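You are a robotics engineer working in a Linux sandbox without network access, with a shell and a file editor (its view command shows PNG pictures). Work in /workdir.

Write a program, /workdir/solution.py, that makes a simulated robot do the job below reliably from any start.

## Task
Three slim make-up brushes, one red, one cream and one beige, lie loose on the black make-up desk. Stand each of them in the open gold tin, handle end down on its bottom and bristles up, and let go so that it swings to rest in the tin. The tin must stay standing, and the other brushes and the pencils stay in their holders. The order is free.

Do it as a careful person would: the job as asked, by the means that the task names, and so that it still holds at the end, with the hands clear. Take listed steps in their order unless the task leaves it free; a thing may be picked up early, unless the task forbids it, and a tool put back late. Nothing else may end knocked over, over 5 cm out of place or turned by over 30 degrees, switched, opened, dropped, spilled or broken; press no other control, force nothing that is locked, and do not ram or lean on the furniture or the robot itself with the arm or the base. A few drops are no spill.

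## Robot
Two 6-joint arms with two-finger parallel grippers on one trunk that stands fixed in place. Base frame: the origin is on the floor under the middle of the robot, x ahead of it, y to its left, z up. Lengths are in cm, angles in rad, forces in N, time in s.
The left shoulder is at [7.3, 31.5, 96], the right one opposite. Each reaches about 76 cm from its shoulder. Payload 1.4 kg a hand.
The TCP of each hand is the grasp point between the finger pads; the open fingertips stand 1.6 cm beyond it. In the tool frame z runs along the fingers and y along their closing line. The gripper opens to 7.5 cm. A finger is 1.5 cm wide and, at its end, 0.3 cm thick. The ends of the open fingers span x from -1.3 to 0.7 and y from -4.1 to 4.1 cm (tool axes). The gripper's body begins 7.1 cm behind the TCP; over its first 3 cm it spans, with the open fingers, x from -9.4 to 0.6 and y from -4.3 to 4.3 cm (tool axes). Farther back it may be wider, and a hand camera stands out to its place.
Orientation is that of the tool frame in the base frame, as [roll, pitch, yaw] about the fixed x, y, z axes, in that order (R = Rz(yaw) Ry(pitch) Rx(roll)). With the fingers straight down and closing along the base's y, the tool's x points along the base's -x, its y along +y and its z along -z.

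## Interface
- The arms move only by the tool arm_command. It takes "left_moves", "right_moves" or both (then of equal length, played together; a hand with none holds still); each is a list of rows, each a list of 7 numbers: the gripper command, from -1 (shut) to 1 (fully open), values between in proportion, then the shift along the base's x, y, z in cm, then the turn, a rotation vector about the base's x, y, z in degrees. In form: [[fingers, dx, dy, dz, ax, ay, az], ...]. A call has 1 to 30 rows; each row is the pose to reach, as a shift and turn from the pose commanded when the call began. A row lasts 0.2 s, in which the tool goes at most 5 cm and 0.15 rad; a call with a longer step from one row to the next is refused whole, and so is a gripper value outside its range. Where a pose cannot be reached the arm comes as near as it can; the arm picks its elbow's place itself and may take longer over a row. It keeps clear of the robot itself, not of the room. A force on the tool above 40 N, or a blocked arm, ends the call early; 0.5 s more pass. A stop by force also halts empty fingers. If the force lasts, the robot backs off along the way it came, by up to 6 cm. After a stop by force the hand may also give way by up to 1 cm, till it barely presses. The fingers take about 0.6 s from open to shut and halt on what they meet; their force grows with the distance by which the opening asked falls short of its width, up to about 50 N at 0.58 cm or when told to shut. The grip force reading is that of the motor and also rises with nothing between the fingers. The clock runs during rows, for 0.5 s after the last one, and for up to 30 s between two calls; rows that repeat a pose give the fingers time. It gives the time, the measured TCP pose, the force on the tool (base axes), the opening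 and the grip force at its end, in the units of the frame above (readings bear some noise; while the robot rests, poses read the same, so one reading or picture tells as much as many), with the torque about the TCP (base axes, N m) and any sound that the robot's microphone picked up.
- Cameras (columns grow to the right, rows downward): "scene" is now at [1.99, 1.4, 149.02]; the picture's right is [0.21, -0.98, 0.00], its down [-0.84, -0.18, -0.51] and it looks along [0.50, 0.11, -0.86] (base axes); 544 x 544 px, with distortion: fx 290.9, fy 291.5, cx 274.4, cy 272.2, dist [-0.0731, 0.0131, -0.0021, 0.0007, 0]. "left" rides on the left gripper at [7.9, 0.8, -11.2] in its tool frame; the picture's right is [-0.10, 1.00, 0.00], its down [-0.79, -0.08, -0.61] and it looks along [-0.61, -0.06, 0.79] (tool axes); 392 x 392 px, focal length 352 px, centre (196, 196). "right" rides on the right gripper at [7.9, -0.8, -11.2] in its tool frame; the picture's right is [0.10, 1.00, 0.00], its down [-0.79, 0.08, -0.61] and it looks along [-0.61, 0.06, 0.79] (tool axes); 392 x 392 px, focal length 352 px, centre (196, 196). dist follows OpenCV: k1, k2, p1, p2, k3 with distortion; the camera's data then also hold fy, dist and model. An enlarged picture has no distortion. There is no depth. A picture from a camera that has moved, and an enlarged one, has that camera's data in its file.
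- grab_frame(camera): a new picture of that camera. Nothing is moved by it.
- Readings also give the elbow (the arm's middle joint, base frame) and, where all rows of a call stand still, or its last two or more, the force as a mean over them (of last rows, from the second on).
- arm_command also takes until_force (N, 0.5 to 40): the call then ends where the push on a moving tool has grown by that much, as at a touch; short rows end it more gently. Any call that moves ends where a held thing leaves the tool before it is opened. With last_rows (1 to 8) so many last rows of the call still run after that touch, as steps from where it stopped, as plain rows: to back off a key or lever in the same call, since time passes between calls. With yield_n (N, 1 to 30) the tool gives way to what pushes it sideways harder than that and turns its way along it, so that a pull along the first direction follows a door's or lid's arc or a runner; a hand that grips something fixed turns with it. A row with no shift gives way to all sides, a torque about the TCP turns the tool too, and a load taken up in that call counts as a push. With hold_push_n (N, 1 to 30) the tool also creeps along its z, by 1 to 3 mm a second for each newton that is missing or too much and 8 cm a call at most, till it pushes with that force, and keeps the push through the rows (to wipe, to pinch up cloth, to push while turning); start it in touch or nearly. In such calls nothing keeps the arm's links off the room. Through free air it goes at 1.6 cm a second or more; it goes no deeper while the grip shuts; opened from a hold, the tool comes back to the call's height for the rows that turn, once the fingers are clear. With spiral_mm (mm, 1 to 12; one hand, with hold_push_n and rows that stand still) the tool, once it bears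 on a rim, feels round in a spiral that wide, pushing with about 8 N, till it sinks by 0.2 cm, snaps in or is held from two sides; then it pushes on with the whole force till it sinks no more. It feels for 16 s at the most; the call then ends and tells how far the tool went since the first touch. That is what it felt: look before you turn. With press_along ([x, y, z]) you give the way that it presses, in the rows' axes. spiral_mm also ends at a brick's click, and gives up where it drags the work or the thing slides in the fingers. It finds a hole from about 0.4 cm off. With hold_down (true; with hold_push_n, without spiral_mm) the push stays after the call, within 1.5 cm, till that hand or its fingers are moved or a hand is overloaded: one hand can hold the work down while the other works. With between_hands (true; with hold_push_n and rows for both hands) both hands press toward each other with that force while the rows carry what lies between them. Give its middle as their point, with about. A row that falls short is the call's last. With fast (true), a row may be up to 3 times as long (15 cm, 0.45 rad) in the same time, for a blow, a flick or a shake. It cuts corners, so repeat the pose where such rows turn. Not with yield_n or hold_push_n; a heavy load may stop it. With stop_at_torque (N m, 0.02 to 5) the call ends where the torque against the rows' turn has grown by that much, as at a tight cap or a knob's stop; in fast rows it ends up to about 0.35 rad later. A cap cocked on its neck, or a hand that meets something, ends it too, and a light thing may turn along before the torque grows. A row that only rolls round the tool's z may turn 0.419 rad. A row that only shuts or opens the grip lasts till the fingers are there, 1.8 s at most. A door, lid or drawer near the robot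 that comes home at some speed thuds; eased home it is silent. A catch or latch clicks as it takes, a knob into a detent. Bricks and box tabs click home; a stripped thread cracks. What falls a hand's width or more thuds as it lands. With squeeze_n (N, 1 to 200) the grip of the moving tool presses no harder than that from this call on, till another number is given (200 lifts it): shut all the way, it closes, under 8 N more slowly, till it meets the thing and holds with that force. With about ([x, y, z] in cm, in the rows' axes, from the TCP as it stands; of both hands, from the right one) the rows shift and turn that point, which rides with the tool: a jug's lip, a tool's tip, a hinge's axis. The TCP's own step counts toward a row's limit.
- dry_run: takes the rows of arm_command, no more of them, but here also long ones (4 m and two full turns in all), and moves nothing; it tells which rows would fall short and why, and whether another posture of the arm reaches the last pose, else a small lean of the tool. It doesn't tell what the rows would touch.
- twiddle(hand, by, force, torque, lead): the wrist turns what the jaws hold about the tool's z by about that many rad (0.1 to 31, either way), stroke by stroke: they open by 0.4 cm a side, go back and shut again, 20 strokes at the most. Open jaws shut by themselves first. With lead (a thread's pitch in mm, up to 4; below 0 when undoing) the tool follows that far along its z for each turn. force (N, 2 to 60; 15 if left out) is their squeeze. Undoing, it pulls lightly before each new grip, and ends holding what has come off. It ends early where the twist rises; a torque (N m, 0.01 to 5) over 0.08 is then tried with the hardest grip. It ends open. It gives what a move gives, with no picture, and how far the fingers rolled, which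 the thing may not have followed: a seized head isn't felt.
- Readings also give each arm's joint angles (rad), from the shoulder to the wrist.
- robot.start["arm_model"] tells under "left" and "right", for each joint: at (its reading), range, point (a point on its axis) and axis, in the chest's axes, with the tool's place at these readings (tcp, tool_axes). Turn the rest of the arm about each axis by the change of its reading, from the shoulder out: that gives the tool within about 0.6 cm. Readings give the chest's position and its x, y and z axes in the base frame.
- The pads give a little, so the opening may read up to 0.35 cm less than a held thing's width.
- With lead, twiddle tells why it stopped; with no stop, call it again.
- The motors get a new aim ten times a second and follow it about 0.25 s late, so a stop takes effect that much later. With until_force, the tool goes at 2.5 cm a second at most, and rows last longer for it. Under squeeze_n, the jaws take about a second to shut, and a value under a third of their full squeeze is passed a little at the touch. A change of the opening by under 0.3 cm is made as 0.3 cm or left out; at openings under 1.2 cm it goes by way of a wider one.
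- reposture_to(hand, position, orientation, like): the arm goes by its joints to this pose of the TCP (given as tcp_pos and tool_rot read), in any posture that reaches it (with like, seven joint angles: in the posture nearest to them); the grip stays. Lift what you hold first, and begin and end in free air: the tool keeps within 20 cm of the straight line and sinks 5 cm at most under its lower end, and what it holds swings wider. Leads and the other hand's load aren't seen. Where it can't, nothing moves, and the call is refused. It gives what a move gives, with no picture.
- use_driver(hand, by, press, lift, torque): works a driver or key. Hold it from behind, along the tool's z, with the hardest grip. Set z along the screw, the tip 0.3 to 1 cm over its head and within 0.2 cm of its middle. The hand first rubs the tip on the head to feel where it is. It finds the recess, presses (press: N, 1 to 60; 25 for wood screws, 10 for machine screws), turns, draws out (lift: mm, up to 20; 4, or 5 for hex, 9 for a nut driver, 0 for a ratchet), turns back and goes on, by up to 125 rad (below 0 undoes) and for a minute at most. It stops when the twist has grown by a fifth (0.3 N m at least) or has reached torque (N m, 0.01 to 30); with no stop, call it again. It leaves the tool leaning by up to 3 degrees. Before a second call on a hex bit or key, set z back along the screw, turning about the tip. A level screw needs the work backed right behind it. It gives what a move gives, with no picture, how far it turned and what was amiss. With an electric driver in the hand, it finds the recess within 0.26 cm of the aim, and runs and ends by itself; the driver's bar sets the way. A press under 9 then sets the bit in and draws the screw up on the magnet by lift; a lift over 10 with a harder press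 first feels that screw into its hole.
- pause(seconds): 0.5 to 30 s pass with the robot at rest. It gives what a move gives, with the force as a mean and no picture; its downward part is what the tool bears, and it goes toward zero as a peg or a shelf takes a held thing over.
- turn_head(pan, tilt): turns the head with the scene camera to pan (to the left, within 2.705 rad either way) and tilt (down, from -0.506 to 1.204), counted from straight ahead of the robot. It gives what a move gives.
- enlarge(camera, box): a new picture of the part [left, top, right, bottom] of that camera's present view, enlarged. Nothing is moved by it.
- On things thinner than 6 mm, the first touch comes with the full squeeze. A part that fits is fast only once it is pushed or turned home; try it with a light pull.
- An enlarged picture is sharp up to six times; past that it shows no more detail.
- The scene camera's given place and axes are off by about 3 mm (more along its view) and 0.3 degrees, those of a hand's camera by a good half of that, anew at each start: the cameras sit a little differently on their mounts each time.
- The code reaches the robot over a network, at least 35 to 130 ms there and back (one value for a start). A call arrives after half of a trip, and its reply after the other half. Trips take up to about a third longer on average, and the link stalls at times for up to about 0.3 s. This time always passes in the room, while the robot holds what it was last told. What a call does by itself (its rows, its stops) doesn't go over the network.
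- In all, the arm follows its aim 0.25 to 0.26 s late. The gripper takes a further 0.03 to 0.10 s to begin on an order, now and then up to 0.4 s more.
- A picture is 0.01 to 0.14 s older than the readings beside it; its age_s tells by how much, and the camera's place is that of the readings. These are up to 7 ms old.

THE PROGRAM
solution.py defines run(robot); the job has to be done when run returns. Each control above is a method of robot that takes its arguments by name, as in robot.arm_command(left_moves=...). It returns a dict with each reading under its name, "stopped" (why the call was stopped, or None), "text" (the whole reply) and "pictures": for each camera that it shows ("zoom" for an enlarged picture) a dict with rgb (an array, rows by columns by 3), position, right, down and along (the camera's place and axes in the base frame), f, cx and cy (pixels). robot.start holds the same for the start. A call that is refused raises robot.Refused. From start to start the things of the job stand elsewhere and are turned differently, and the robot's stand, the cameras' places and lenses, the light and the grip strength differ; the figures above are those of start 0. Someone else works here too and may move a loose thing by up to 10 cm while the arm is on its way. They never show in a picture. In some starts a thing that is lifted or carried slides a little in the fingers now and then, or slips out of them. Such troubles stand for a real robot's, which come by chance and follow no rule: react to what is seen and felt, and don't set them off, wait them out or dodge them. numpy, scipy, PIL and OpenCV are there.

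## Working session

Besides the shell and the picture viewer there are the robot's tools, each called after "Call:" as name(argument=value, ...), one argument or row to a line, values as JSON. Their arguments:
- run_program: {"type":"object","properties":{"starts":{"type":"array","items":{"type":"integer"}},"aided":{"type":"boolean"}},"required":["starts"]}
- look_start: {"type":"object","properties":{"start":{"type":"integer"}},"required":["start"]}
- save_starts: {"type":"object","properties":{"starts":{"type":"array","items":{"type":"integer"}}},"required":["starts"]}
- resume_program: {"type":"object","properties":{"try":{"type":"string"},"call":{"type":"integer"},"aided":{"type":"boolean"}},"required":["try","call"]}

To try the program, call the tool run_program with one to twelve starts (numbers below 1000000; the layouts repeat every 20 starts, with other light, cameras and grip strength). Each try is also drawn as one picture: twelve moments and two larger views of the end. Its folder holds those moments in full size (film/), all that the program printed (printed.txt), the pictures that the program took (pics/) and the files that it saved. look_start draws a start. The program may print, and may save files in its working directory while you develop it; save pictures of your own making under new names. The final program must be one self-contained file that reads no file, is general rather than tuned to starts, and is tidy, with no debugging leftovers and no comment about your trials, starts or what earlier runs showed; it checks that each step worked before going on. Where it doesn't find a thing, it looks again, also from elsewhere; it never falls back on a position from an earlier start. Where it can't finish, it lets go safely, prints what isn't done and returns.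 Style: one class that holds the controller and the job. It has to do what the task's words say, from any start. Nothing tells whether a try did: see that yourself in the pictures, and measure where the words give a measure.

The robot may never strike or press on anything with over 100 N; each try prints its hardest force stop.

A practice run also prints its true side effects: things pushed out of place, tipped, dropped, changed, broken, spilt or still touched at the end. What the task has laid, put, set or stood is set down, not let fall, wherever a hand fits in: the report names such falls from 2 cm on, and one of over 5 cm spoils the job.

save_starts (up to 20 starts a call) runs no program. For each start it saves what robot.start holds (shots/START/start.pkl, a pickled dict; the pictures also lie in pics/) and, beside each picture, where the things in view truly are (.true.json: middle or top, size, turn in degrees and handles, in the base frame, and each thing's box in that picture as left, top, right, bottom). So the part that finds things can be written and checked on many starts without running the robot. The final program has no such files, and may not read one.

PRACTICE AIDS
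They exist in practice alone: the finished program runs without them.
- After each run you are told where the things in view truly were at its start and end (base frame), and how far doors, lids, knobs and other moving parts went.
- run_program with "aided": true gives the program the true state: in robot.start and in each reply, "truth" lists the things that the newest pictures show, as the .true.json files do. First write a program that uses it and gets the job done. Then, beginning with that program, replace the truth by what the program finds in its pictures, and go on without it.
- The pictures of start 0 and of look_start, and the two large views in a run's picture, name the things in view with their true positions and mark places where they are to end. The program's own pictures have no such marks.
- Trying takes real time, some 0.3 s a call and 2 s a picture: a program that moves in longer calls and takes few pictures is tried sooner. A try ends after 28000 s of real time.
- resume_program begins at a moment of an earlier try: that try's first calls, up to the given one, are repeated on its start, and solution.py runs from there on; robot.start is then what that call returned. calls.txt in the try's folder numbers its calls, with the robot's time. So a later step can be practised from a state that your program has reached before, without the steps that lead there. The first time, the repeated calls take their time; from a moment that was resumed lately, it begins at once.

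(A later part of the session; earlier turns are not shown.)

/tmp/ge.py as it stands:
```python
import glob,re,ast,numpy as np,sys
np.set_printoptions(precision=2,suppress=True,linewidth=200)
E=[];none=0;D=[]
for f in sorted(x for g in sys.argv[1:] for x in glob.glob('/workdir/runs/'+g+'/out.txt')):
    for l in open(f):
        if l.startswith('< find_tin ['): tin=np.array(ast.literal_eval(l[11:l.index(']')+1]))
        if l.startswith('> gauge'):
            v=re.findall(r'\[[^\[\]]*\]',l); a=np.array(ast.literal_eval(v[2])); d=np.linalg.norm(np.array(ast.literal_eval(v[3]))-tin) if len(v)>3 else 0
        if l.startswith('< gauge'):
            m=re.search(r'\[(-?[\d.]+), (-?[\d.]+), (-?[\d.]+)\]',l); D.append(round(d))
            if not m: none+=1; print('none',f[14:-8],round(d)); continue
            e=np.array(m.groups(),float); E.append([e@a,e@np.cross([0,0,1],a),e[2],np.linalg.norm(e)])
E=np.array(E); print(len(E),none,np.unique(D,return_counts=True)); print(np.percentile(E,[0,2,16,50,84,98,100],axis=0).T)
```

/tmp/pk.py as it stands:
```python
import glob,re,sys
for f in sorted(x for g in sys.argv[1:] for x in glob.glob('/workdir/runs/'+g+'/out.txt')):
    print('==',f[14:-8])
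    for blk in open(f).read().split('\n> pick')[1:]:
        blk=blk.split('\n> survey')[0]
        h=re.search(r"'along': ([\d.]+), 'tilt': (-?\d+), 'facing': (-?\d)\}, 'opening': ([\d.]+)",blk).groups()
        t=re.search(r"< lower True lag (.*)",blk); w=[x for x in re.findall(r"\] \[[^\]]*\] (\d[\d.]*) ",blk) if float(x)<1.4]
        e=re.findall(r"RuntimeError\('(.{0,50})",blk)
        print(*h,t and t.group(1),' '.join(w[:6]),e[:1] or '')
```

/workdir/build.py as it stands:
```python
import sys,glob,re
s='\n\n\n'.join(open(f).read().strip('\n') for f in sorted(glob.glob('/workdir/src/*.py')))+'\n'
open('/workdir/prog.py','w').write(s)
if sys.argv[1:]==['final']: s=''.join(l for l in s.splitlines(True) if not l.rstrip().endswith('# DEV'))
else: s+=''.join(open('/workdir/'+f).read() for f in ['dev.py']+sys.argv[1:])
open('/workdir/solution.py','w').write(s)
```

Call:
run_program(
  starts=[110,111,112,113,114],
  aided=true,
)

```text
start 110: the program ran to its end; ended at 316 s after 273 calls; force stops 0; side effects: none; picture: runs/025_start110/film.png
truly, at the start (base frame, cm): blending brush middle [46.1, 24.2, 74.5], turned 0.0 degrees; gold tin top [56.3, 29.0, 74.4], turned -151.0 degrees; brow brush middle [47.0, 4.0, 74.5], turned 0.0 degrees; eyeshadow brush middle [39.6, 13.4, 74.5], turned 0.0 degrees; foundation cap middle [39.9, -14.1, 83.0], turned 8.0 degrees; foundation bottle middle [39.9, -14.1, 78.3], turned 8.0 degrees; perfume cap middle [36.2, -19.2, 78.6], turned 20.0 degrees; perfume bottle middle [36.2, -19.2, 75.9], turned 20.0 degrees; face mist bottle middle [40.4, -25.6, 79.9], turned -8.0 degrees; body balm jar lid middle [51.3, 45.4, 80.5], turned 0.0 degrees; kabuki brush middle [46.2, -21.7, 77.5], turned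 0.0 degrees; string light button middle [1.1, 47.2, 109.2], slid to -0.0 (shut 0.0, open 0.3); lash glue box middle [51.8, -15.5, 75.0], turned 5.0 degrees; powder tin middle [56.3, 29.0, 78.1], turned -151.0 degrees; body balm jar middle [51.3, 45.4, 77.6], turned 0.0 degrees; contour brush middle [50.6, 58.5, 82.2], turned 2.0 degrees
truly, at the end (base frame, cm): blending brush middle [58.7, 30.2, 82.5], turned 73.0 degrees; gold tin top [56.6, 29.0, 74.4], turned -152.0 degrees; brow brush middle [58.4, 29.2, 81.7], turned 105.0 degrees; eyeshadow brush middle [58.5, 28.2, 82.0], turned 55.0 degrees; face mist pump middle [40.4, -25.6, 87.3], slid to -0.0 (shut 0.0, open 0.5); perfume cap middle [36.2, -19.2, 78.6], turned 20.0 degrees; face mist bottle middle [40.4, -25.6, 79.9], turned -8.0 degrees; foundation cap middle [39.9, -14.1, 83.0], turned 8.0 degrees; blush brush middle [44.3, 63.2, 82.7], turned -1.0 degrees; perfume bottle middle [36.2, -19.2, 75.9], turned 20.0 degrees; powder compact lid middle [39.1, -34.2, 75.4], turned to -0.0 degrees (shut 0.0, open 125.0); powder compact middle [39.1, -34.2, 74.5], turned 10.0 degrees; foundation bottle middle [39.9, -14.1, 78.3], turned 8.0 degrees; contour brush middle [50.6, 58.5, 82.2], turned 2.0 degrees; kabuki brush middle [46.2, -21.7, 77.5], turned 0.0 degrees; lipstick cap middle [48.8, -26.1, 79.4], turned 0.0 degrees
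truly, parts that move: string light button slides from 0 (shut) to 3 (open) mm: -0 at the start, -0 to -0 on the way, -0 at the end; eyeshadow palette lid turns from 0 (shut) to 125 (open) degrees: -0 at the start, -0 to -0 on the way, -0 at the end; powder compact lid turns from 0 (shut) to 125 (open) degrees: -0 at the start, -0 to -0 on the way, -0 at the end; far tower top drawer slides from 0 (shut) to 270 (open) mm: 0 at the start, 0 to 0 on the way, 0 at the end; bulb mirror button slides from 0 (shut) to 3 (open) mm: -0 at the start, -0 to -0 on the way, -0 at the end; face mist pump slides from 0 (shut) to 5 (open) mm: -0 at the start, -0 to -0 on the way, -0 at the end
laid [(0.9, -2.5)] [('ble', [46.1, 24.2, 74.5]), ('bro', [47.0, 4.0, 74.5]), ('eye', [45.0, 21.6, 74.5])] found 2
Setback: the fingers did not close on a brush.
Setback: the fingers did not close on a brush.
All three brushes stand in the tin.

start 111: the program ran to its end; ended at 269 s after 249 calls; force stops 0; side effects: none; picture: runs/025_start111/film.png
truly, at the start (base frame, cm): blending brush middle [46.1, 24.2, 74.5], turned 0.0 degrees; gold tin top [56.9, 33.9, 74.4], turned -172.0 degrees; brow brush middle [47.0, 4.0, 74.5], turned 0.0 degrees; eyeshadow brush middle [39.6, 13.4, 74.5], turned 0.0 degrees; foundation cap middle [39.9, -14.1, 83.0], turned 8.0 degrees; foundation bottle middle [39.9, -14.1, 78.3], turned 8.0 degrees; perfume cap middle [36.2, -19.2, 78.6], turned 20.0 degrees; perfume bottle middle [36.2, -19.2, 75.9], turned 20.0 degrees; face mist pump middle [40.4, -25.6, 87.3], slid to -0.0 (shut 0.0, open 0.5); face mist bottle middle [40.4, -25.6, 79.9], turned -8.0 degrees; kabuki brush middle [46.2, -21.7, 77.5], turned 0.0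 degrees; powder brush middle [61.0, -0.7, 82.7], turned 2.0 degrees; lash glue box middle [51.8, -15.5, 75.0], turned 5.0 degrees; lipstick cap middle [48.8, -26.1, 79.4], turned 0.0 degrees; string light button middle [1.1, 47.2, 109.2], slid to -0.0 (shut 0.0, open 0.3); body balm jar lid middle [51.3, 45.4, 80.5], turned 0.0 degrees
truly, at the end (base frame, cm): blending brush middle [60.0, 34.7, 82.5], turned 103.0 degrees; gold tin top [57.6, 34.3, 74.4], turned -174.0 degrees; brow brush middle [59.0, 35.6, 81.7], turned 133.0 degrees; eyeshadow brush middle [58.4, 36.4, 82.2], turned 71.0 degrees; face mist pump middle [40.4, -25.6, 87.3], slid to -0.0 (shut 0.0, open 0.5); string light button middle [1.1, 47.2, 109.2], slid to -0.0 (shut 0.0, open 0.3); perfume cap middle [36.2, -19.2, 78.6], turned 20.0 degrees; face mist bottle middle [40.4, -25.6, 79.9], turned -8.0 degrees; foundation cap middle [39.9, -14.1, 83.0], turned 8.0 degrees; blush brush middle [44.3, 63.2, 82.7], turned -1.0 degrees; perfume bottle middle [36.2, -19.2, 75.9], turned 20.0 degrees; powder compact lid middle [39.1, -34.2, 75.4], turned to -0.0 degrees (shut 0.0, open 125.0); powder compact middle [39.1, -34.2, 74.5], turned 10.0 degrees; foundation bottle middle [39.9, -14.1, 78.3], turned 8.0 degrees; contour brush middle [50.6, 58.5, 82.2], turned 2.0 degrees; kabuki brush middle [46.2, -21.7, 77.5], turned 0.0 degrees
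truly, parts that move: face mist pump slides from 0 (shut) to 5 (open) mm: -0 at the start, -0 to -0 on the way, -0 at the end; string light button slides from 0 (shut) to 3 (open) mm: -0 at the start, -0 to -0 on the way, -0 at the end; powder compact lid turns from 0 (shut) to 125 (open) degrees: -0 at the start, -0 to -0 on the way, -0 at the end; far tower top drawer slides from 0 (shut) to 270 (open) mm: 0 at the start, 0 to 0 on the way, 0 at the end; bulb mirror button slides from 0 (shut) to 3 (open) mm: -0 at the start, -0 to -0 on the way, -0 at the end
laid [(1.3, 0)] [('ble', [46.7, 24.2, 74.5]), ('bro', [47.0, 4.0, 74.5]), ('eye', [44.5, 24.7, 74.5])] found 3
Setback: the brush does not lie where it was seen.
All three brushes stand in the tin.

start 112: the program ran to its end; ended at 264 s after 239 calls; force stops 0; side effects: none; picture: runs/025_start112/film.png
truly, at the start (base frame, cm): blending brush middle [46.1, 24.2, 74.5], turned 0.0 degrees; gold tin top [56.0, 15.4, 74.4], turned 46.0 degrees; brow brush middle [47.0, 4.0, 74.5], turned 0.0 degrees; eyeshadow brush middle [39.6, 13.4, 74.5], turned 0.0 degrees; foundation cap middle [39.9, -14.1, 83.0], turned 8.0 degrees; foundation bottle middle [39.9, -14.1, 78.3], turned 8.0 degrees; perfume cap middle [36.2, -19.2, 78.6], turned 20.0 degrees; perfume bottle middle [36.2, -19.2, 75.9], turned 20.0 degrees; face mist pump middle [40.4, -25.6, 87.3], slid to -0.0 (shut 0.0, open 0.5); face mist bottle middle [40.4, -25.6, 79.9], turned -8.0 degrees; kabuki brush middle [46.2, -21.7, 77.5], turned 0.0 degrees; lash glue box middle [51.8, -15.5, 75.0], turned 5.0 degrees; powder tin middle [56.0, 15.4, 78.1], turned 46.0 degrees; lipstick cap middle [48.8, -26.1, 79.4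], turned 0.0 degrees; body balm jar lid middle [51.3, 45.4, 80.5], turned 0.0 degrees; mascara middle [52.2, -26.0, 79.2], turned 0.0 degrees
truly, at the end (base frame, cm): blending brush middle [57.4, 12.9, 82.8], turned 53.0 degrees; brow brush middle [57.8, 13.7, 81.7], turned 22.0 degrees; eyeshadow brush middle [58.6, 14.3, 81.9], turned -57.0 degrees; face mist pump middle [40.4, -25.6, 87.3], slid to -0.0 (shut 0.0, open 0.5); perfume cap middle [36.2, -19.2, 78.6], turned 20.0 degrees; face mist bottle middle [40.4, -25.6, 79.9], turned -8.0 degrees; foundation cap middle [39.9, -14.1, 83.0], turned 8.0 degrees; blush brush middle [44.3, 63.2, 82.7], turned -1.0 degrees; perfume bottle middle [36.2, -19.2, 75.9], turned 20.0 degrees; powder compact lid middle [39.1, -34.2, 75.4], turned to -0.0 degrees (shut 0.0, open 125.0); powder compact middle [39.1, -34.2, 74.5], turned 10.0 degrees; foundation bottle middle [39.9, -14.1, 78.3], turned 8.0 degrees; contour brush middle [50.6, 58.5, 82.2], turned 2.0 degrees; kabuki brush middle [46.2, -21.7, 77.5], turned 0.0 degrees; lipstick cap middle [48.8, -26.1, 79.4], turned 0.0 degrees; mascara wand middle [52.2, -26.0, 81.9], turned 0.0 degrees
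truly, parts that move: face mist pump slides from 0 (shut) to 5 (open) mm: -0 at the start, -0 to -0 on the way, -0 at the end; eyeshadow palette lid turns from 0 (shut) to 125 (open) degrees: -0 at the start, -0 to -0 on the way, -0 at the end; powder compact lid turns from 0 (shut) to 125 (open) degrees: -0 at the start, -0 to -0 on the way, -0 at the end; far tower top drawer slides from 0 (shut) to 270 (open) mm: 0 at the start, 0 to 0 on the way, 0 at the end; bulb mirror button slides from 0 (shut) to 3 (open) mm: -0 at the start, -0 to -0 on the way, -0 at the end
laid [(0.9, 2.5)] [('ble', [46.8, 24.2, 74.5]), ('bro', [47.0, 4.0, 74.5]), ('eye', [44.9, 27.7, 74.5])] found 3
All three brushes stand in the tin.

start 113: the program ran to its end; ended at 292 s after 256 calls; force stops 0; side effects: none; picture: runs/025_start113/film.png
truly, at the start (base frame, cm): blending brush middle [46.1, 24.2, 74.5], turned 0.0 degrees; gold tin top [62.1, 11.6, 74.4], turned 156.0 degrees; brow brush middle [47.0, 4.0, 74.5], turned 0.0 degrees; eyeshadow brush middle [39.6, 13.4, 74.5], turned 0.0 degrees; foundation cap middle [39.9, -14.1, 83.0], turned 8.0 degrees; perfume cap middle [36.2, -19.2, 78.6], turned 20.0 degrees; foundation bottle middle [39.9, -14.1, 78.3], turned 8.0 degrees; face mist pump middle [40.4, -25.6, 87.3], slid to -0.0 (shut 0.0, open 0.5); perfume bottle middle [36.2, -19.2, 75.9], turned 20.0 degrees; face mist bottle middle [40.4, -25.6, 79.9], turned -8.0 degrees; kabuki brush middle [46.2, -21.7, 77.5], turned 0.0 degrees; body balm jar lid middle [51.3, 45.4, 80.5], turned 0.0 degrees; powder brush middle [61.0, -0.7, 82.7], turned 2.0 degrees; lipstick cap middle [48.8, -26.1, 79.4], turned 0.0 degrees; lash glue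 box middle [51.8, -15.5, 75.0], turned 5.0 degrees; body balm jar middle [51.3, 45.4, 77.6], turned 0.0 degrees
truly, at the end (base frame, cm): blending brush middle [63.9, 10.0, 82.5], turned 51.0 degrees; gold tin top [62.2, 11.6, 74.4], turned 156.0 degrees; brow brush middle [64.3, 11.9, 81.9], turned 83.0 degrees; eyeshadow brush middle [64.1, 10.9, 81.9], turned -17.0 degrees; face mist pump middle [40.4, -25.6, 87.3], slid to -0.0 (shut 0.0, open 0.5); perfume cap middle [36.2, -19.2, 78.6], turned 20.0 degrees; face mist bottle middle [40.4, -25.6, 79.9], turned -8.0 degrees; foundation cap middle [39.9, -14.1, 83.0], turned 8.0 degrees; blush brush middle [44.3, 63.2, 82.7], turned -1.0 degrees; perfume bottle middle [36.2, -19.2, 75.9], turned 20.0 degrees; powder compact lid middle [39.1, -34.2, 75.4], turned to -0.0 degrees (shut 0.0, open 125.0); powder compact middle [39.1, -34.2, 74.5], turned 10.0 degrees; foundation bottle middle [39.9, -14.1, 78.3], turned 8.0 degrees; contour brush middle [50.6, 58.5, 82.2], turned 2.0 degrees; kabuki brush middle [46.2, -21.7, 77.5], turned 0.0 degrees; lipstick cap middle [48.8, -26.1, 79.4], turned 0.0 degrees
truly, parts that move: face mist pump slides from 0 (shut) to 5 (open) mm: -0 at the start, -0 to -0 on the way, -0 at the end; powder compact lid turns from 0 (shut) to 125 (open) degrees: -0 at the start, -0 to -0 on the way, -0 at the end; far tower top drawer slides from 0 (shut) to 270 (open) mm: 0 at the start, 0 to 0 on the way, 0 at the end; bulb mirror button slides from 0 (shut) to 3 (open) mm: -0 at the start, -0 to -0 on the way, -0 at the end
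laid [(1.3, 0)] [('ble', [52.4, 22.6, 74.5]), ('bro', [47.0, 4.0, 74.5]), ('eye', [44.6, 24.4, 74.5])] found 3
All three brushes stand in the tin.

start 114: the program ran to its end; ended at 404 s after 349 calls; force stops 0; side effects: none; picture: runs/025_start114/film.png
truly, at the start (base frame, cm): blending brush middle [51.1, 24.2, 74.5], turned 0.0 degrees; gold tin top [58.9, 32.5, 74.4], turned 70.0 degrees; brow brush middle [52.0, 4.0, 74.5], turned 0.0 degrees; eyeshadow brush middle [44.6, 13.4, 74.5], turned 0.0 degrees; foundation cap middle [44.9, -14.1, 83.0], turned 8.0 degrees; perfume cap middle [41.2, -19.2, 78.6], turned 20.0 degrees; foundation bottle middle [44.9, -14.1, 78.3], turned 8.0 degrees; powder tin middle [58.9, 32.5, 78.1], turned 70.0 degrees; body balm jar lid middle [56.3, 45.4, 80.5], turned 0.0 degrees; perfume bottle middle [41.2, -19.2, 75.9], turned 20.0 degrees; body balm jar middle [56.3, 45.4, 77.6], turned 0.0 degrees; face mist bottle middle [45.4, -25.6, 79.9], turned -8.0 degrees; kabuki brush middle [51.2, -21.7, 77.5], turned 0.0 degrees; lash glue box middle [56.8, -15.5, 75.0], turned 5.0 degrees; string light button middle [6.1, 47.2, 109.2], slid to -0.0 (shut 0.0, open 0.3); brush holder middle [50.9, 60.6, 78.2], turned 8.0 degrees
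truly, at the end (base frame, cm): blending brush middle [61.4, 31.3, 82.5], turned 86.0 degrees; gold tin top [59.4, 32.5, 74.4], turned 70.0 degrees; brow brush middle [61.2, 32.3, 81.6], turned 112.0 degrees; eyeshadow brush middle [61.3, 33.3, 82.1], turned 102.0 degrees; string light button middle [6.1, 47.2, 109.2], slid to -0.0 (shut 0.0, open 0.3); face mist pump middle [45.4, -25.6, 87.3], slid to -0.0 (shut 0.0, open 0.5); perfume cap middle [41.2, -19.2, 78.6], turned 20.0 degrees; face mist bottle middle [45.4, -25.6, 79.9], turned -8.0 degrees; foundation cap middle [44.9, -14.1, 83.0], turned 8.0 degrees; perfume bottle middle [41.2, -19.2, 75.9], turned 20.0 degrees; blush brush middle [49.3, 63.2, 82.7], turned -1.0 degrees; powder compact lid middle [44.1, -34.2, 75.4], turned to -0.0 degrees (shut 0.0, open 125.0); powder compact middle [44.1, -34.2, 74.5], turned 10.0 degrees; foundation bottle middle [44.9, -14.1, 78.3], turned 8.0 degrees; blotting paper pack middle [48.4, -30.4, 74.2], turned 28.0 degrees; kabuki brush middle [51.2, -21.7, 77.5], turned 0.0 degrees
truly, parts that move: string light button slides from 0 (shut) to 3 (open) mm: -0 at the start, -0 to -0 on the way, -0 at the end; powder compact lid turns from 0 (shut) to 125 (open) degrees: -0 at the start, -0 to -0 on the way, -0 at the end; far tower top drawer slides from 0 (shut) to 270 (open) mm: 0 at the start, 0 to 0 on the way, 0 at the end; bulb mirror button slides from 0 (shut) to 3 (open) mm: -0 at the start, -0 to -0 on the way, -0 at the end; near tower top drawer slides from 0 (shut) to 270 (open) mm: 0 at the start, 0 to 0 on the way, 0 at the end; face mist pump slides from 0 (shut) to 5 (open) mm: -0 at the start, -0 to -0 on the way, -0 at the end
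laid [(0.6, 2.5)] [('ble', [51.1, 24.2, 74.5]), ('bro', [52.0, 4.0, 74.5]), ('eye', [50.0, 27.0, 74.5])] found 2
Setback: the fingers did not close on a brush.
Setback: the brush does not lie where it was seen.
Setback: the fingers did not close on a brush.
Setback: the fingers did not close on a brush.
Setback: the fingers did not close on a brush.
All three brushes stand in the tin.
```

```bash
cd /workdir && cp final_v1.py solution.py; python /tmp/pk.py '025_*' | cut -c1-130; python /tmp/ge.py '025_*'
```

```text
== 025_start110
8.5 10 1 4.0 1.61 [39.97 11.58 74.15] 0.85 0.81 0.81 0.81 0.81 0.81 
12.5 22 1 4.0 1.51 [45.13 17.48 74.05]  ["the fingers did not close on a brush')"]
6 -20 1 4.0 1.20 [47.7   2.83 75.27] 0.81 0.81 0.81 0.81 0.81 0.81 
12.5 22 1 4.0 1.42 [39.75 11.57 73.96] 0.85 0.81 0.81 0.81 0.81 0.81 
12.5 22 1 1.7 1.40 [44.85 16.46 74.97] 0.0 ["the fingers did not close on a brush')"]
12.5 22 1 2.6 1.57 [46.47 19.81 74.11] 0.85 0.81 0.81 0.81 0.81 0.81 
12.5 22 1 4.0 1.51 [43.82 16.78 74.05] 0.85 0.85 0.85 0.85 0.85 0.85 
== 025_start111
8.5 10 1 4.0 1.65 [39.57 13.92 74.7 ] 0.86 0.86 0.86 0.86 0.86 0.86 
6 -10 1 4.0 1.54 [47.13  6.76 74.59] 0.86 0.86 0.86 0.86 0.86 0.86 
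12.5 22 1 4.0 1.48 [40.35 10.   75.05] 0.86 0.86 0.86 0.86 0.86 0.86 
12.5 22 1 1.7 None  ["the brush does not lie where it was seen')"]
12.5 22 1 2.6 1.56 [43.   26.64 74.61] 0.87 0.86 0.86 0.86 0.86 0.86 
12.5 22 1 4.0 1.23 [46.57 21.09 74.8 ] 0.87 0.86 0.86 0.86 0.86 0.86 
== 025_start112
8.5 10 1 4.0 1.19 [39.23 14.18 74.75] 0.86 0.86 0.86 0.86 0.86 0.86 
6 0 1 4.0 1.59 [46.66  6.95 74.64] 0.86 0.86 0.86 0.86 0.86 0.86 
12.5 22 1 4.0 1.53 [40.32  9.51 75.1 ] 0.86 0.86 0.86 0.86 0.86 0.86 
12.5 22 1 1.7 1.21 [44.53 24.23 74.78] 0.86 0.86 0.86 0.86 0.86 0.86 
12.5 22 1 4.0 1.25 [46.22 21.26 74.82] 0.86 0.86 0.86 0.86 0.86 0.86 
== 025_start113
8.5 10 1 4.0 1.38 [39.57 11.93 74.43] 0.83 0.83 0.83 0.83 0.83 0.83 
12.5 22 1 4.0 1.32 [44.57 19.49 74.37] 0.83 0.83 0.83 0.83 0.83 0.83 
6 0 1 4.0 1.47 [46.94  4.3  74.52] 0.83 0.83 0.83 0.83 0.83 0.83 
12.5 22 1 4.0 1.42 [43.83  8.06 74.47] 0.83 0.83 0.83 0.83 0.83 0.83 
8 0 1 4.0 1.36 [52.75 22.3  74.41] 0.83 0.83 0.83 0.83 0.83 0.83 
12.5 22 1 4.0 1.31 [48.96 20.32 74.36] 0.83 0.83 0.83 0.83 0.83 0.83 
== 025_start114
8.5 10 1 4.0 1.54 [44.41 12.32 74.08] 0.86 0.86 0.86 0.86 0.86 0.86 
11.5 22 1 4.0 1.38 [50.78 21.4  73.92]  ["the fingers did not close on a brush')"]
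6 -20 1 4.0 1.19 [52.21  3.14 75.26] 0.86 0.86 0.86 0.86 0.86 0.86 
12.5 22 1 4.0 None  ["the brush does not lie where it was seen')"]
12.5 22 1 4.0 1.28 [41.28 24.35 73.82] 0.87 0.86 0.86 0.86 0.86 0.86 
11.5 17 1 4.0 1.44 [51.72 21.33 73.98]  ["the fingers did not close on a brush')"]
10 0 1 1.7 1.22 [52.47 22.67 75.29] 0.0 ["the fingers did not close on a brush')"]
11.5 17 1 1.7 1.36 [51.12 23.67 74.92] 0.0 ["the fingers did not close on a brush')"]
11.5 22 1 1.7 1.37 [50.36 24.02 73.91] 0.86 0.86 0.86 0.86 0.86 0.86 
8 0 1 4.0 1.37 [53.19 24.16 74.42] 0.86 0.86 0.86 0.86 0.86 0.86 
12.5 22 1 4.0 1.33 [47.05 20.97 73.87] 0.86 0.86 0.86 0.86 0.86 0.86 
16 0 (array([ 9, 10, 12, 15]), array([1, 7, 3, 5]))
[[-1.13 -1.03 -0.48  0.    0.37  2.98  3.94]
 [-1.1  -1.1  -0.82 -0.43  0.36  0.71  0.73]
 [-1.97 -1.96 -1.87 -1.06  1.17  1.27  1.3 ]
 [ 1.07  1.12  1.27  1.5   2.07  3.81  4.48]]
```

```bash
cd /workdir && python build.py final && cp solution.py final_v2.py && wc -l solution.py && awk 'length>100{print FILENAME": "FNR": "length}' solution.py; grep -nE "DEV|pickle|open\(|truth|imwrite|np\.save" solution.py; python -m pyflakes solution.py 2>/dev/null || echo "no pyflakes"
```

```text
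1181 solution.py
no pyflakes
```

```bash
cd /workdir && sed -n 1,420p solution.py
```

```text
"""Stand the three loose make-up brushes in the open gold tin, bristles up.

Lengths are in cm and, unless said otherwise, in the robot's base frame. A brush's "shaft" is
its handle with the metal ferrule; the dark bristles hardly show against the desk.
"""
from collections import Counter
from contextlib import suppress
from itertools import chain, islice, product
from types import SimpleNamespace

import cv2
import numpy as np
from numpy.linalg import norm
from scipy import ndimage
from scipy.spatial.transform import Rotation

UP = np.array([0.0, 0.0, 1.0])

DESK_Z = 74.0
BRUSHES = 3
BRUSH_RADIUS = 0.5
BUTT_RADIUS = 0.3
SHAFT = 16.1
FERRULE = 3.0
BRISTLES = 1.6
TIN_RADIUS = 3.1
TIN_HEIGHT = 8.2
TIN_FLOOR = 0.4
TALLEST = 21.0

# The part of the desk's plane that the arms can work in.
AREA_LOW = np.array([24.0, -24.0])
AREA_HIGH = np.array([78.0, 54.0])
AREA_MIDDLE = np.array([49.0, 14.0, DESK_Z])
MAP_STEP = 0.15
PROFILE_STEP = 0.025

FULL_OPENING = 7.5
OPENINGS = (4.0, 2.6)
SNUG_OPENING = 1.7
RELEASE_OPENING = 2.6
PINCH = np.array([-0.4, 0.0, 1.05])  # where the fingertips hold a brush, in the tool's frame
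HAND_VIEW_ROWS = 300  # below these rows a hand's camera sees only its gripper
PARK = {"left": np.array([25.0, 50.0, 101.0]), "right": np.array([24.0, -28.0, 100.0])}
FINGERS_DOWN = np.diag([-1.0, 1.0, -1.0])
HOVER = 7.0
OVER_RIM = TIN_HEIGHT + 2.5
LEAN = 9.0  # degrees; a brush that is let go then swings away from the hand
AMPLE = 3.0

# Where butts go on the tin's floor, in turn: ahead of its middle, and to the left of it.
FOOTINGS = ((-1.1, 0.0), (-0.9, 1.2), (-0.9, -1.2))
ROUNDS = 20
PATIENCE = 6  # setbacks in a row before giving up


# ---------------------------------------------------------------- geometry

def unit(vector):
    return np.asarray(vector, float) / norm(vector)


def cross(a, b):
    return np.array([a[1] * b[2] - a[2] * b[1], a[2] * b[0] - a[0] * b[2],
                     a[0] * b[1] - a[1] * b[0]])


def level(vector):
    """The horizontal unit vector that points the same way."""
    return unit([vector[0], vector[1], 0.0])


def bearing(degrees):
    """Horizontal unit vectors at these angles from the x axis."""
    angle = np.radians(degrees)
    return np.stack([np.cos(angle), np.sin(angle), np.zeros_like(angle)], -1)


def spin(axis, angle):
    x, y, z = axis
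    skew = np.array([[0, -z, y], [z, 0, -x], [-y, x, 0]])
    return np.eye(3) + np.sin(angle) * skew + (1 - np.cos(angle)) * skew @ skew


def angle_about(axis, a, b):
    return np.arctan2(axis @ cross(a, b), a @ b - (a @ axis) * (b @ axis))


def turn_between(axes, new_axes):
    return Rotation.from_matrix(new_axes @ axes.T).as_rotvec()


def segment_distance(points, a, b):
    share = np.clip((points - a) @ (b - a) / ((b - a) @ (b - a)), 0, 1)
    return norm(points - a - share[..., None] * (b - a), axis=-1)


def grid(low, high, step, z):
    """Points of a horizontal rectangle, x by rows and y by columns."""
    x, y = np.meshgrid(np.arange(low[0], high[0], step), np.arange(low[1], high[1], step),
                       indexing="ij")
    return np.stack([x, y, np.full_like(x, z)], -1)


def disc(diameter):
    size = int(diameter / MAP_STEP) | 1
    return cv2.getStructuringElement(cv2.MORPH_ELLIPSE, (size, size))


def read_map(desk_map, points):
    """Values of a map of the work area under these points."""
    cells = np.round((points[..., :2] - AREA_LOW) / MAP_STEP).astype(int)
    cells = np.clip(cells, 0, np.array(desk_map.shape) - 1)
    return desk_map[cells[..., 0], cells[..., 1]]


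# ---------------------------------------------------------------- pictures

def make_view(picture):
    return SimpleNamespace(
        rgb=np.asarray(picture["rgb"], np.float32), eye=np.array(picture["position"], float),
        axes=np.array([picture["right"], picture["down"], picture["along"]], float),
        f=picture["f"], centre=np.array([picture["cx"], picture["cy"]]) - 0.5)


def realigned(view, seen, true):
    """The view, turned so that a landmark which it shows at one place is at its true one."""
    turn = Rotation.from_rotvec(cross(unit(seen - view.eye), unit(true - view.eye)))
    return SimpleNamespace(**{**vars(view), "axes": turn.apply(view.axes)})


def project(view, points):
    local = (np.asarray(points) - view.eye) @ view.axes.T
    return view.centre + view.f * local[..., :2] / np.maximum(local[..., 2:], 0.1)


def sample(view, points, image=None):
    """What the picture, or an image made from it, shows at a 2-D array of points."""
    pixels = project(view, points).astype(np.float32)
    return cv2.remap(view.rgb if image is None else image, pixels, None, cv2.INTER_LINEAR,
                     borderMode=cv2.BORDER_REPLICATE)


def in_picture(view, points):
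    pixels = project(view, points)
    return ((pixels > 0) & (pixels < np.array(view.rgb.shape[1::-1]) - 1)).all(-1)


def along_sight(eye, points, z):
    """Where the lines of sight through these points are at height z."""
    return eye + (points - eye) * (z - eye[2]) / (points[..., 2:] - eye[2])


def behind_tin(eye, points, tin, margin=0.4):
    """Whether these points fall within the tin's outline as seen from the eye."""
    hidden = np.zeros(points.shape[:-1], bool)
    for height in np.linspace(0, TIN_HEIGHT, 7):
        offset = along_sight(eye, points, DESK_Z + height) - tin
        hidden |= np.hypot(offset[..., 0], offset[..., 1]) < TIN_RADIUS + margin
    return hidden


def lightness(rgb):
    """Log brightness in red, where all three shafts stand out from the desk."""
    return np.log(rgb[..., 0] + 12)


def goldness(rgb):
    red, green, blue = np.moveaxis(cv2.GaussianBlur(rgb, (0, 0), 1.0), -1, 0)
    yellow = (np.minimum(red, green) - blue) / (red + 25)
    return np.clip(yellow / 0.36, 0, 1)


def tin_outline(eye, tin, margin):
    """Offsets from the tin's foot to points that far outside its outline."""
    away = level(tin - eye)
    side = cross(UP, away)
    arc = np.linspace(0.25, np.pi - 0.25, 9)[:, None]
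    heights = np.linspace(0.5, TIN_HEIGHT - 0.5, 9)[:, None] * UP
    wide, deep = TIN_RADIUS + margin, TIN_RADIUS + 1.3 * margin
    return np.vstack([wide * np.cos(arc) * side - deep * np.sin(arc) * away,
                      wide * np.cos(arc) * side + deep * np.sin(arc) * away + TIN_HEIGHT * UP,
                      heights + wide * side, heights - wide * side])


def find_tin(view, low=AREA_LOW, high=AREA_HIGH):
    """The foot of the upright tin within these bounds, or None, by its gold outline."""
    gold = goldness(view.rgb)
    feature = gold + 0.4 * lightness(view.rgb)
    tin = np.append((low + high) / 2, DESK_Z)
    for step, margin in ((0.6, 1.0), (0.2, 0.5), (0.06, 0.25)):
        places = grid(low, high, step, DESK_Z).reshape(-1, 1, 3)
        inner = places + tin_outline(view.eye, tin, -margin)
        outer = places + tin_outline(view.eye, tin, margin)
        edge = np.tanh(np.maximum(sample(view, inner, feature) - sample(view, outer, feature), 0)
                       / 0.6)
        body = sample(view, places + tin_outline(view.eye, tin, -1.0), gold)
        edge *= in_picture(view, outer)
        score = edge.mean(1) * np.minimum(np.percentile(body, 35, axis=1) / 0.7, 1)
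        tin = places[score.argmax(), 0]
        low, high = tin[:2] - 3 * step, tin[:2] + 3 * step
    return tin if score.max() > 0.5 else None


def count_standing(view, tin):
    """How many brushes rise from the tin, by the width that they cover just beyond its rim."""
    away, step = level(tin - view.eye), np.radians(0.5)
    angles = np.arange(-1.75, 1.75, step)[:, None]
    arc = np.cos(angles) * away + np.sin(angles) * cross(UP, away)
    radii = TIN_RADIUS + np.linspace(0.35, 0.75, 5)
    light = lightness(sample(view, tin + TIN_HEIGHT * UP + radii[:, None, None] * arc))
    covered = (light > np.percentile(light, 35) + 0.75).sum(1) * radii * step
    return round(np.median(covered) / (2 * BRUSH_RADIUS))


def strip(view, origin, way, side, stations, offsets):
    """Points and colours of a band along a line: offsets by rows, stations by columns."""
    points = origin + stations[None, :, None] * way + offsets[:, None, None] * side
    return points, sample(view, points)


def ridge(light, step):
    """How far each point of a strip outshines the ground on both sides, and that ground.

    Where another bar lies close by, the ground is taken from beyond it.
    """
    smooth = ndimage.uniform_filter1d(light, round(0.4 / step) | 1, axis=0, mode="nearest")
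    rows = np.arange(len(light))

    def sides(*gaps):
        return np.array([np.median([smooth[np.clip(rows + sign * round(gap / step), 0, rows[-1])]
                                    for gap in gaps], 0) for sign in (-1, 1)])

    beside, beyond = sides(0.85, 1.1, 1.35), sides(2.75)
    ground = np.maximum(np.minimum(beside, beyond + 0.2).max(0), beside.min(0))
    return smooth - ground, ground


def trim_ends(lit, hidden, red, step):
    """Cut a bar at the steepest edge near each visible end, which leaves out the bristles."""
    slope = ndimage.gaussian_filter1d(red, 0.12 / step, order=1)
    cut_off = ndimage.binary_dilation(hidden, np.ones(11))
    first, last = np.flatnonzero(lit)[[0, -1]]
    reach = round(2.1 / step)
    lit = lit.copy()
    if not cut_off[first]:
        lit[:first + slope[first:first + reach].argmax()] = False
    if not cut_off[last]:
        lit[last + 1 - slope[last:last - reach:-1].argmin():] = False
    return lit


def trace_shaft(view, a, b, normal=UP, slack=1.0, tin=None):
    """Follow the slim bright bar near the segment a-b, in the plane with this normal.

    Gives its two ends in the same order, whether each was seen to end there, and its colour
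    and width from one to the other; or None.
    """
    step = 0.05
    middle, way, half = (a + b) / 2, unit(b - a), norm(b - a) / 2
    side = unit(cross(normal, way))
    stations = np.arange(-half, half, 0.2)
    offsets = np.arange(-slack - 3, slack + 3, step)
    points, colours = strip(view, middle, way, side, stations, offsets)
    response = np.clip(ridge(lightness(colours), step)[0], 0, 1.5) * in_picture(view, points)
    rows = np.flatnonzero(abs(offsets) <= slack)
    lines = np.array(list(product(rows, rows)))
    crossed = np.round(np.linspace(lines[:, 0], lines[:, 1], len(stations), axis=1)).astype(int)
    nearness = 1 - 0.15 * abs(offsets[lines]).mean(1)
    score = nearness * response[crossed, np.arange(len(stations))].sum(1)
    first, last = offsets[lines[score.argmax()]]
    a, b = a + first * side, b + last * side

    stations, offsets = np.arange(-20, 20, step), np.arange(-60, 61) * step
    core, near = abs(offsets) < 0.22, abs(offsets) < 0.8
    for _ in range(3):
        middle, way, half = (a + b) / 2, unit(b - a), norm(b - a) / 2
        side = unit(cross(normal, way))
        points, colours = strip(view, middle, way, side, stations, offsets)
        contrast, ground = (x[len(offsets) // 2] for x in ridge(lightness(colours), step))
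        line = points[len(offsets) // 2]
        hidden = ~in_picture(view, line)
        if tin is not None:
            hidden |= behind_tin(view.eye, line, tin)
        seed = (abs(stations) < half) & ~hidden & (contrast > 0.3)
        if seed.sum() * step < 3:
            return None
        lit = (ndimage.uniform_filter1d(contrast, 3)
               > np.clip(0.45 * np.median(contrast[seed]), 0.3, 0.6)) & ~hidden
        runs = ndimage.label(ndimage.binary_closing(lit | hidden, np.ones(9)))[0]
        if not (seed & lit).any():
            return None
        lit &= runs == np.bincount(runs[seed & lit]).argmax()
        if lit.sum() * step < 4.5:
            return None
        lit = trim_ends(lit, hidden, colours[core, :, 0].mean(0), step)
        red = colours[near][:, lit, 0]
        halfway = (np.percentile(red, 80, axis=0) + np.exp(ground[lit]) - 12) / 2
        cover = np.clip((red - halfway) / (0.4 * halfway + 1) + 0.5, 1e-3, 1)
        # Where the bar touches another, go by its free edge.
        touching = (cover[-1] > 0.5).astype(int) - (cover[0] > 0.5)
        excess = np.maximum(cover.sum(0) * step - 2 * BRUSH_RADIUS, 0) * touching
        fit = np.polyfit(stations[lit], offsets[near] @ cover / cover.sum(0) - excess / 2, 1)
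        a, b = (middle + s * way + np.polyval(fit, s) * side for s in stations[lit][[0, -1]])
    cut = ndimage.binary_dilation(hidden, np.ones(11))[lit][[0, -1]]
    return SimpleNamespace(
        ends=[a, b], seen=~cut, length=norm(b - a), contrast=np.median(contrast[lit]),
        stations=stations[lit] - stations[lit][0], widths=cover.sum(0) * step - abs(excess),
        colours=colours[core][:, lit].mean(0))


def ferrule_signs(shaft, from_end):
    """Two signs that an end is the ferrule: a change of colour, and no taper."""
    end = (from_end > 0.4) & (from_end < FERRULE - 0.5)
    next_to_it = (from_end > FERRULE + 0.5) & (from_end < FERRULE + 2)
    if not (end.any() and next_to_it.any()):
        return 0.0, 0.0
    tone = np.log(shaft.colours + 12)
    change = np.median(tone[end], 0) - np.median(tone[next_to_it], 0)
    girth = np.median(shaft.widths[next_to_it]) / np.percentile(shaft.widths, 85)
    return min(norm(change - change.mean()), 0.3), 2 * girth


def as_brush(shaft):
    """The lying brush that a traced bar is, or None if it has another size or colour."""
    if shaft is None or not shaft.seen.any():
        return None
    red, green, blue = np.median(shaft.colours, 0)
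    if not (0.55 < np.median(shaft.widths) < 1.35 and shaft.contrast > 0.5
            and red > 0.8 * max(green, blue)
            and (11.5 if shaft.seen.all() else 5) < shaft.length < SHAFT + BRISTLES + 1):
        return None
    a, b = shaft.ends
    if not shaft.seen.all():
        a, b = (a, a + SHAFT * unit(b - a)) if shaft.seen[0] else (b + SHAFT * unit(a - b), b)
    at_a = ferrule_signs(shaft, shaft.stations)
    at_b = ferrule_signs(shaft, shaft.stations[-1] - shaft.stations)
    evidence = sum(at_b) - sum(at_a)
    butt, neck, tint = (a, b, at_b[0]) if evidence > 0 else (b, a, at_a[0])
    return SimpleNamespace(butt=butt, neck=neck, way=unit(butt - neck), two_tone=tint > 0.08,
                           sure=bool(shaft.seen.all() and abs(evidence) > 0.15
                                     and shaft.length > SHAFT - 1.3))


def find_butt(view, butt, top):
    """Where an upright brush that is expected along butt-top rests on the desk, or None."""
    sight, way = unit(butt - view.eye), unit(top - butt)
    shaft = trace_shaft(view, butt, top, unit(sight - (sight @ way) * way), slack=2.5)
    if (shaft is None or not shaft.seen[0] or norm(shaft.ends[0] - butt) > 6
            or unit(shaft.ends[1] - shaft.ends[0]) @ way < 0.96
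            or not 0.5 < np.median(shaft.widths) < 1.3):
        return None
    return along_sight(view.eye, shaft.ends[0], DESK_Z) + BUTT_RADIUS * level(sight)


def grip_profile(view, pose, hold):
    """Changes of brightness along the part of a held brush that lies between the fingers."""
    _, colours = strip(view, carried(pose, PINCH), -pose[1] @ hold.way, pose[1][:, 1],
                       np.arange(0, SHAFT + 1.4 - hold.along, PROFILE_STEP),
                       np.linspace(-0.25, 0.25, 9))
    return ndimage.gaussian_filter1d(lightness(colours.mean(0)), 3, order=1, mode="nearest")


def profile_shift(before, after):
    """How far the brush has moved along the hand's picture between two such profiles."""
    return (np.correlate(after, before, "full").argmax() - len(before) + 1) * PROFILE_STEP


def behind_sheaf(eye, points, tin, lean):
    """Whether these points are seen where the brushes that stand in the tin show."""
    hidden = np.zeros(points.shape[:-1], bool)
    if lean is not None:
        for height, out, radius in ((10, 1.5, 3.5), (13, 3, 4.5), (16, 4, 5.5)):
            middle = tin + height * UP + out * lean
            hidden |= norm(along_sight(eye, points, middle[2]) - middle, axis=-1) < radius
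    return hidden


def is_part_of(ends, a, b):
    """Whether the segment a-b runs within the bar that has these ends."""
    return (segment_distance(np.linspace(a, b, 3), *ends) < [1.0, 0.6, 1.0]).all()


def find_brushes(view, tin, lean):
    """The brushes that lie on the desk in this picture."""
    points = grid(AREA_LOW, AREA_HIGH, MAP_STEP, DESK_Z + BRUSH_RADIUS)
    light = cv2.GaussianBlur(lightness(sample(view, points)), (0, 0), 1.0)
    slim = cv2.morphologyEx(light, cv2.MORPH_TOPHAT, disc(2.8)) > 0.45
    slim &= in_picture(view, points) & ~behind_tin(view.eye, points, tin)
    slim &= ~behind_sheaf(view.eye, points, tin, lean)
    lines = cv2.HoughLinesP(slim.astype(np.uint8), 1, np.pi / 180, 25,
                            minLineLength=4.5 / MAP_STEP, maxLineGap=2)
    seeds = [] if lines is None else [(points[r0, c0], points[r1, c1])
                                      for c0, r0, c1, r1 in lines[:, 0]]
    traced, brushes = [], []
    for a, b in sorted(seeds, key=lambda seed: -norm(seed[0] - seed[1])):
        if any(is_part_of(ends, a, b) for ends in traced):
            continue
        shaft = trace_shaft(view, a, b, slack=0.45, tin=tin)
        if shaft is None or any(is_part_of(ends, *shaft.ends) for ends in traced):
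            continue
        traced.append(shaft.ends)
        brush = as_brush(shaft)
        if brush:
            brushes = [brush] + [other for other in brushes
                                 if not is_part_of(shaft.ends, other.neck, other.butt)]
    return [brush for brush in brushes if on_bare_desk(view, brush, brushes)]


def edginess(colours):
    """Strength of sharp edges in a picture of the desk's plane at the scale of the maps."""
    tone = np.log(colours + 12)
    fine, coarse = (cv2.GaussianBlur(tone, (0, 0), sigma) for sigma in (1.0, 2.5))
    return abs(fine - coarse).max(-1)


def brush_gaps(points, brushes):
    """Distances of points from the nearest of these lying brushes."""
    gaps = np.full(points.shape[:-1], np.inf)
    for brush in brushes:
```

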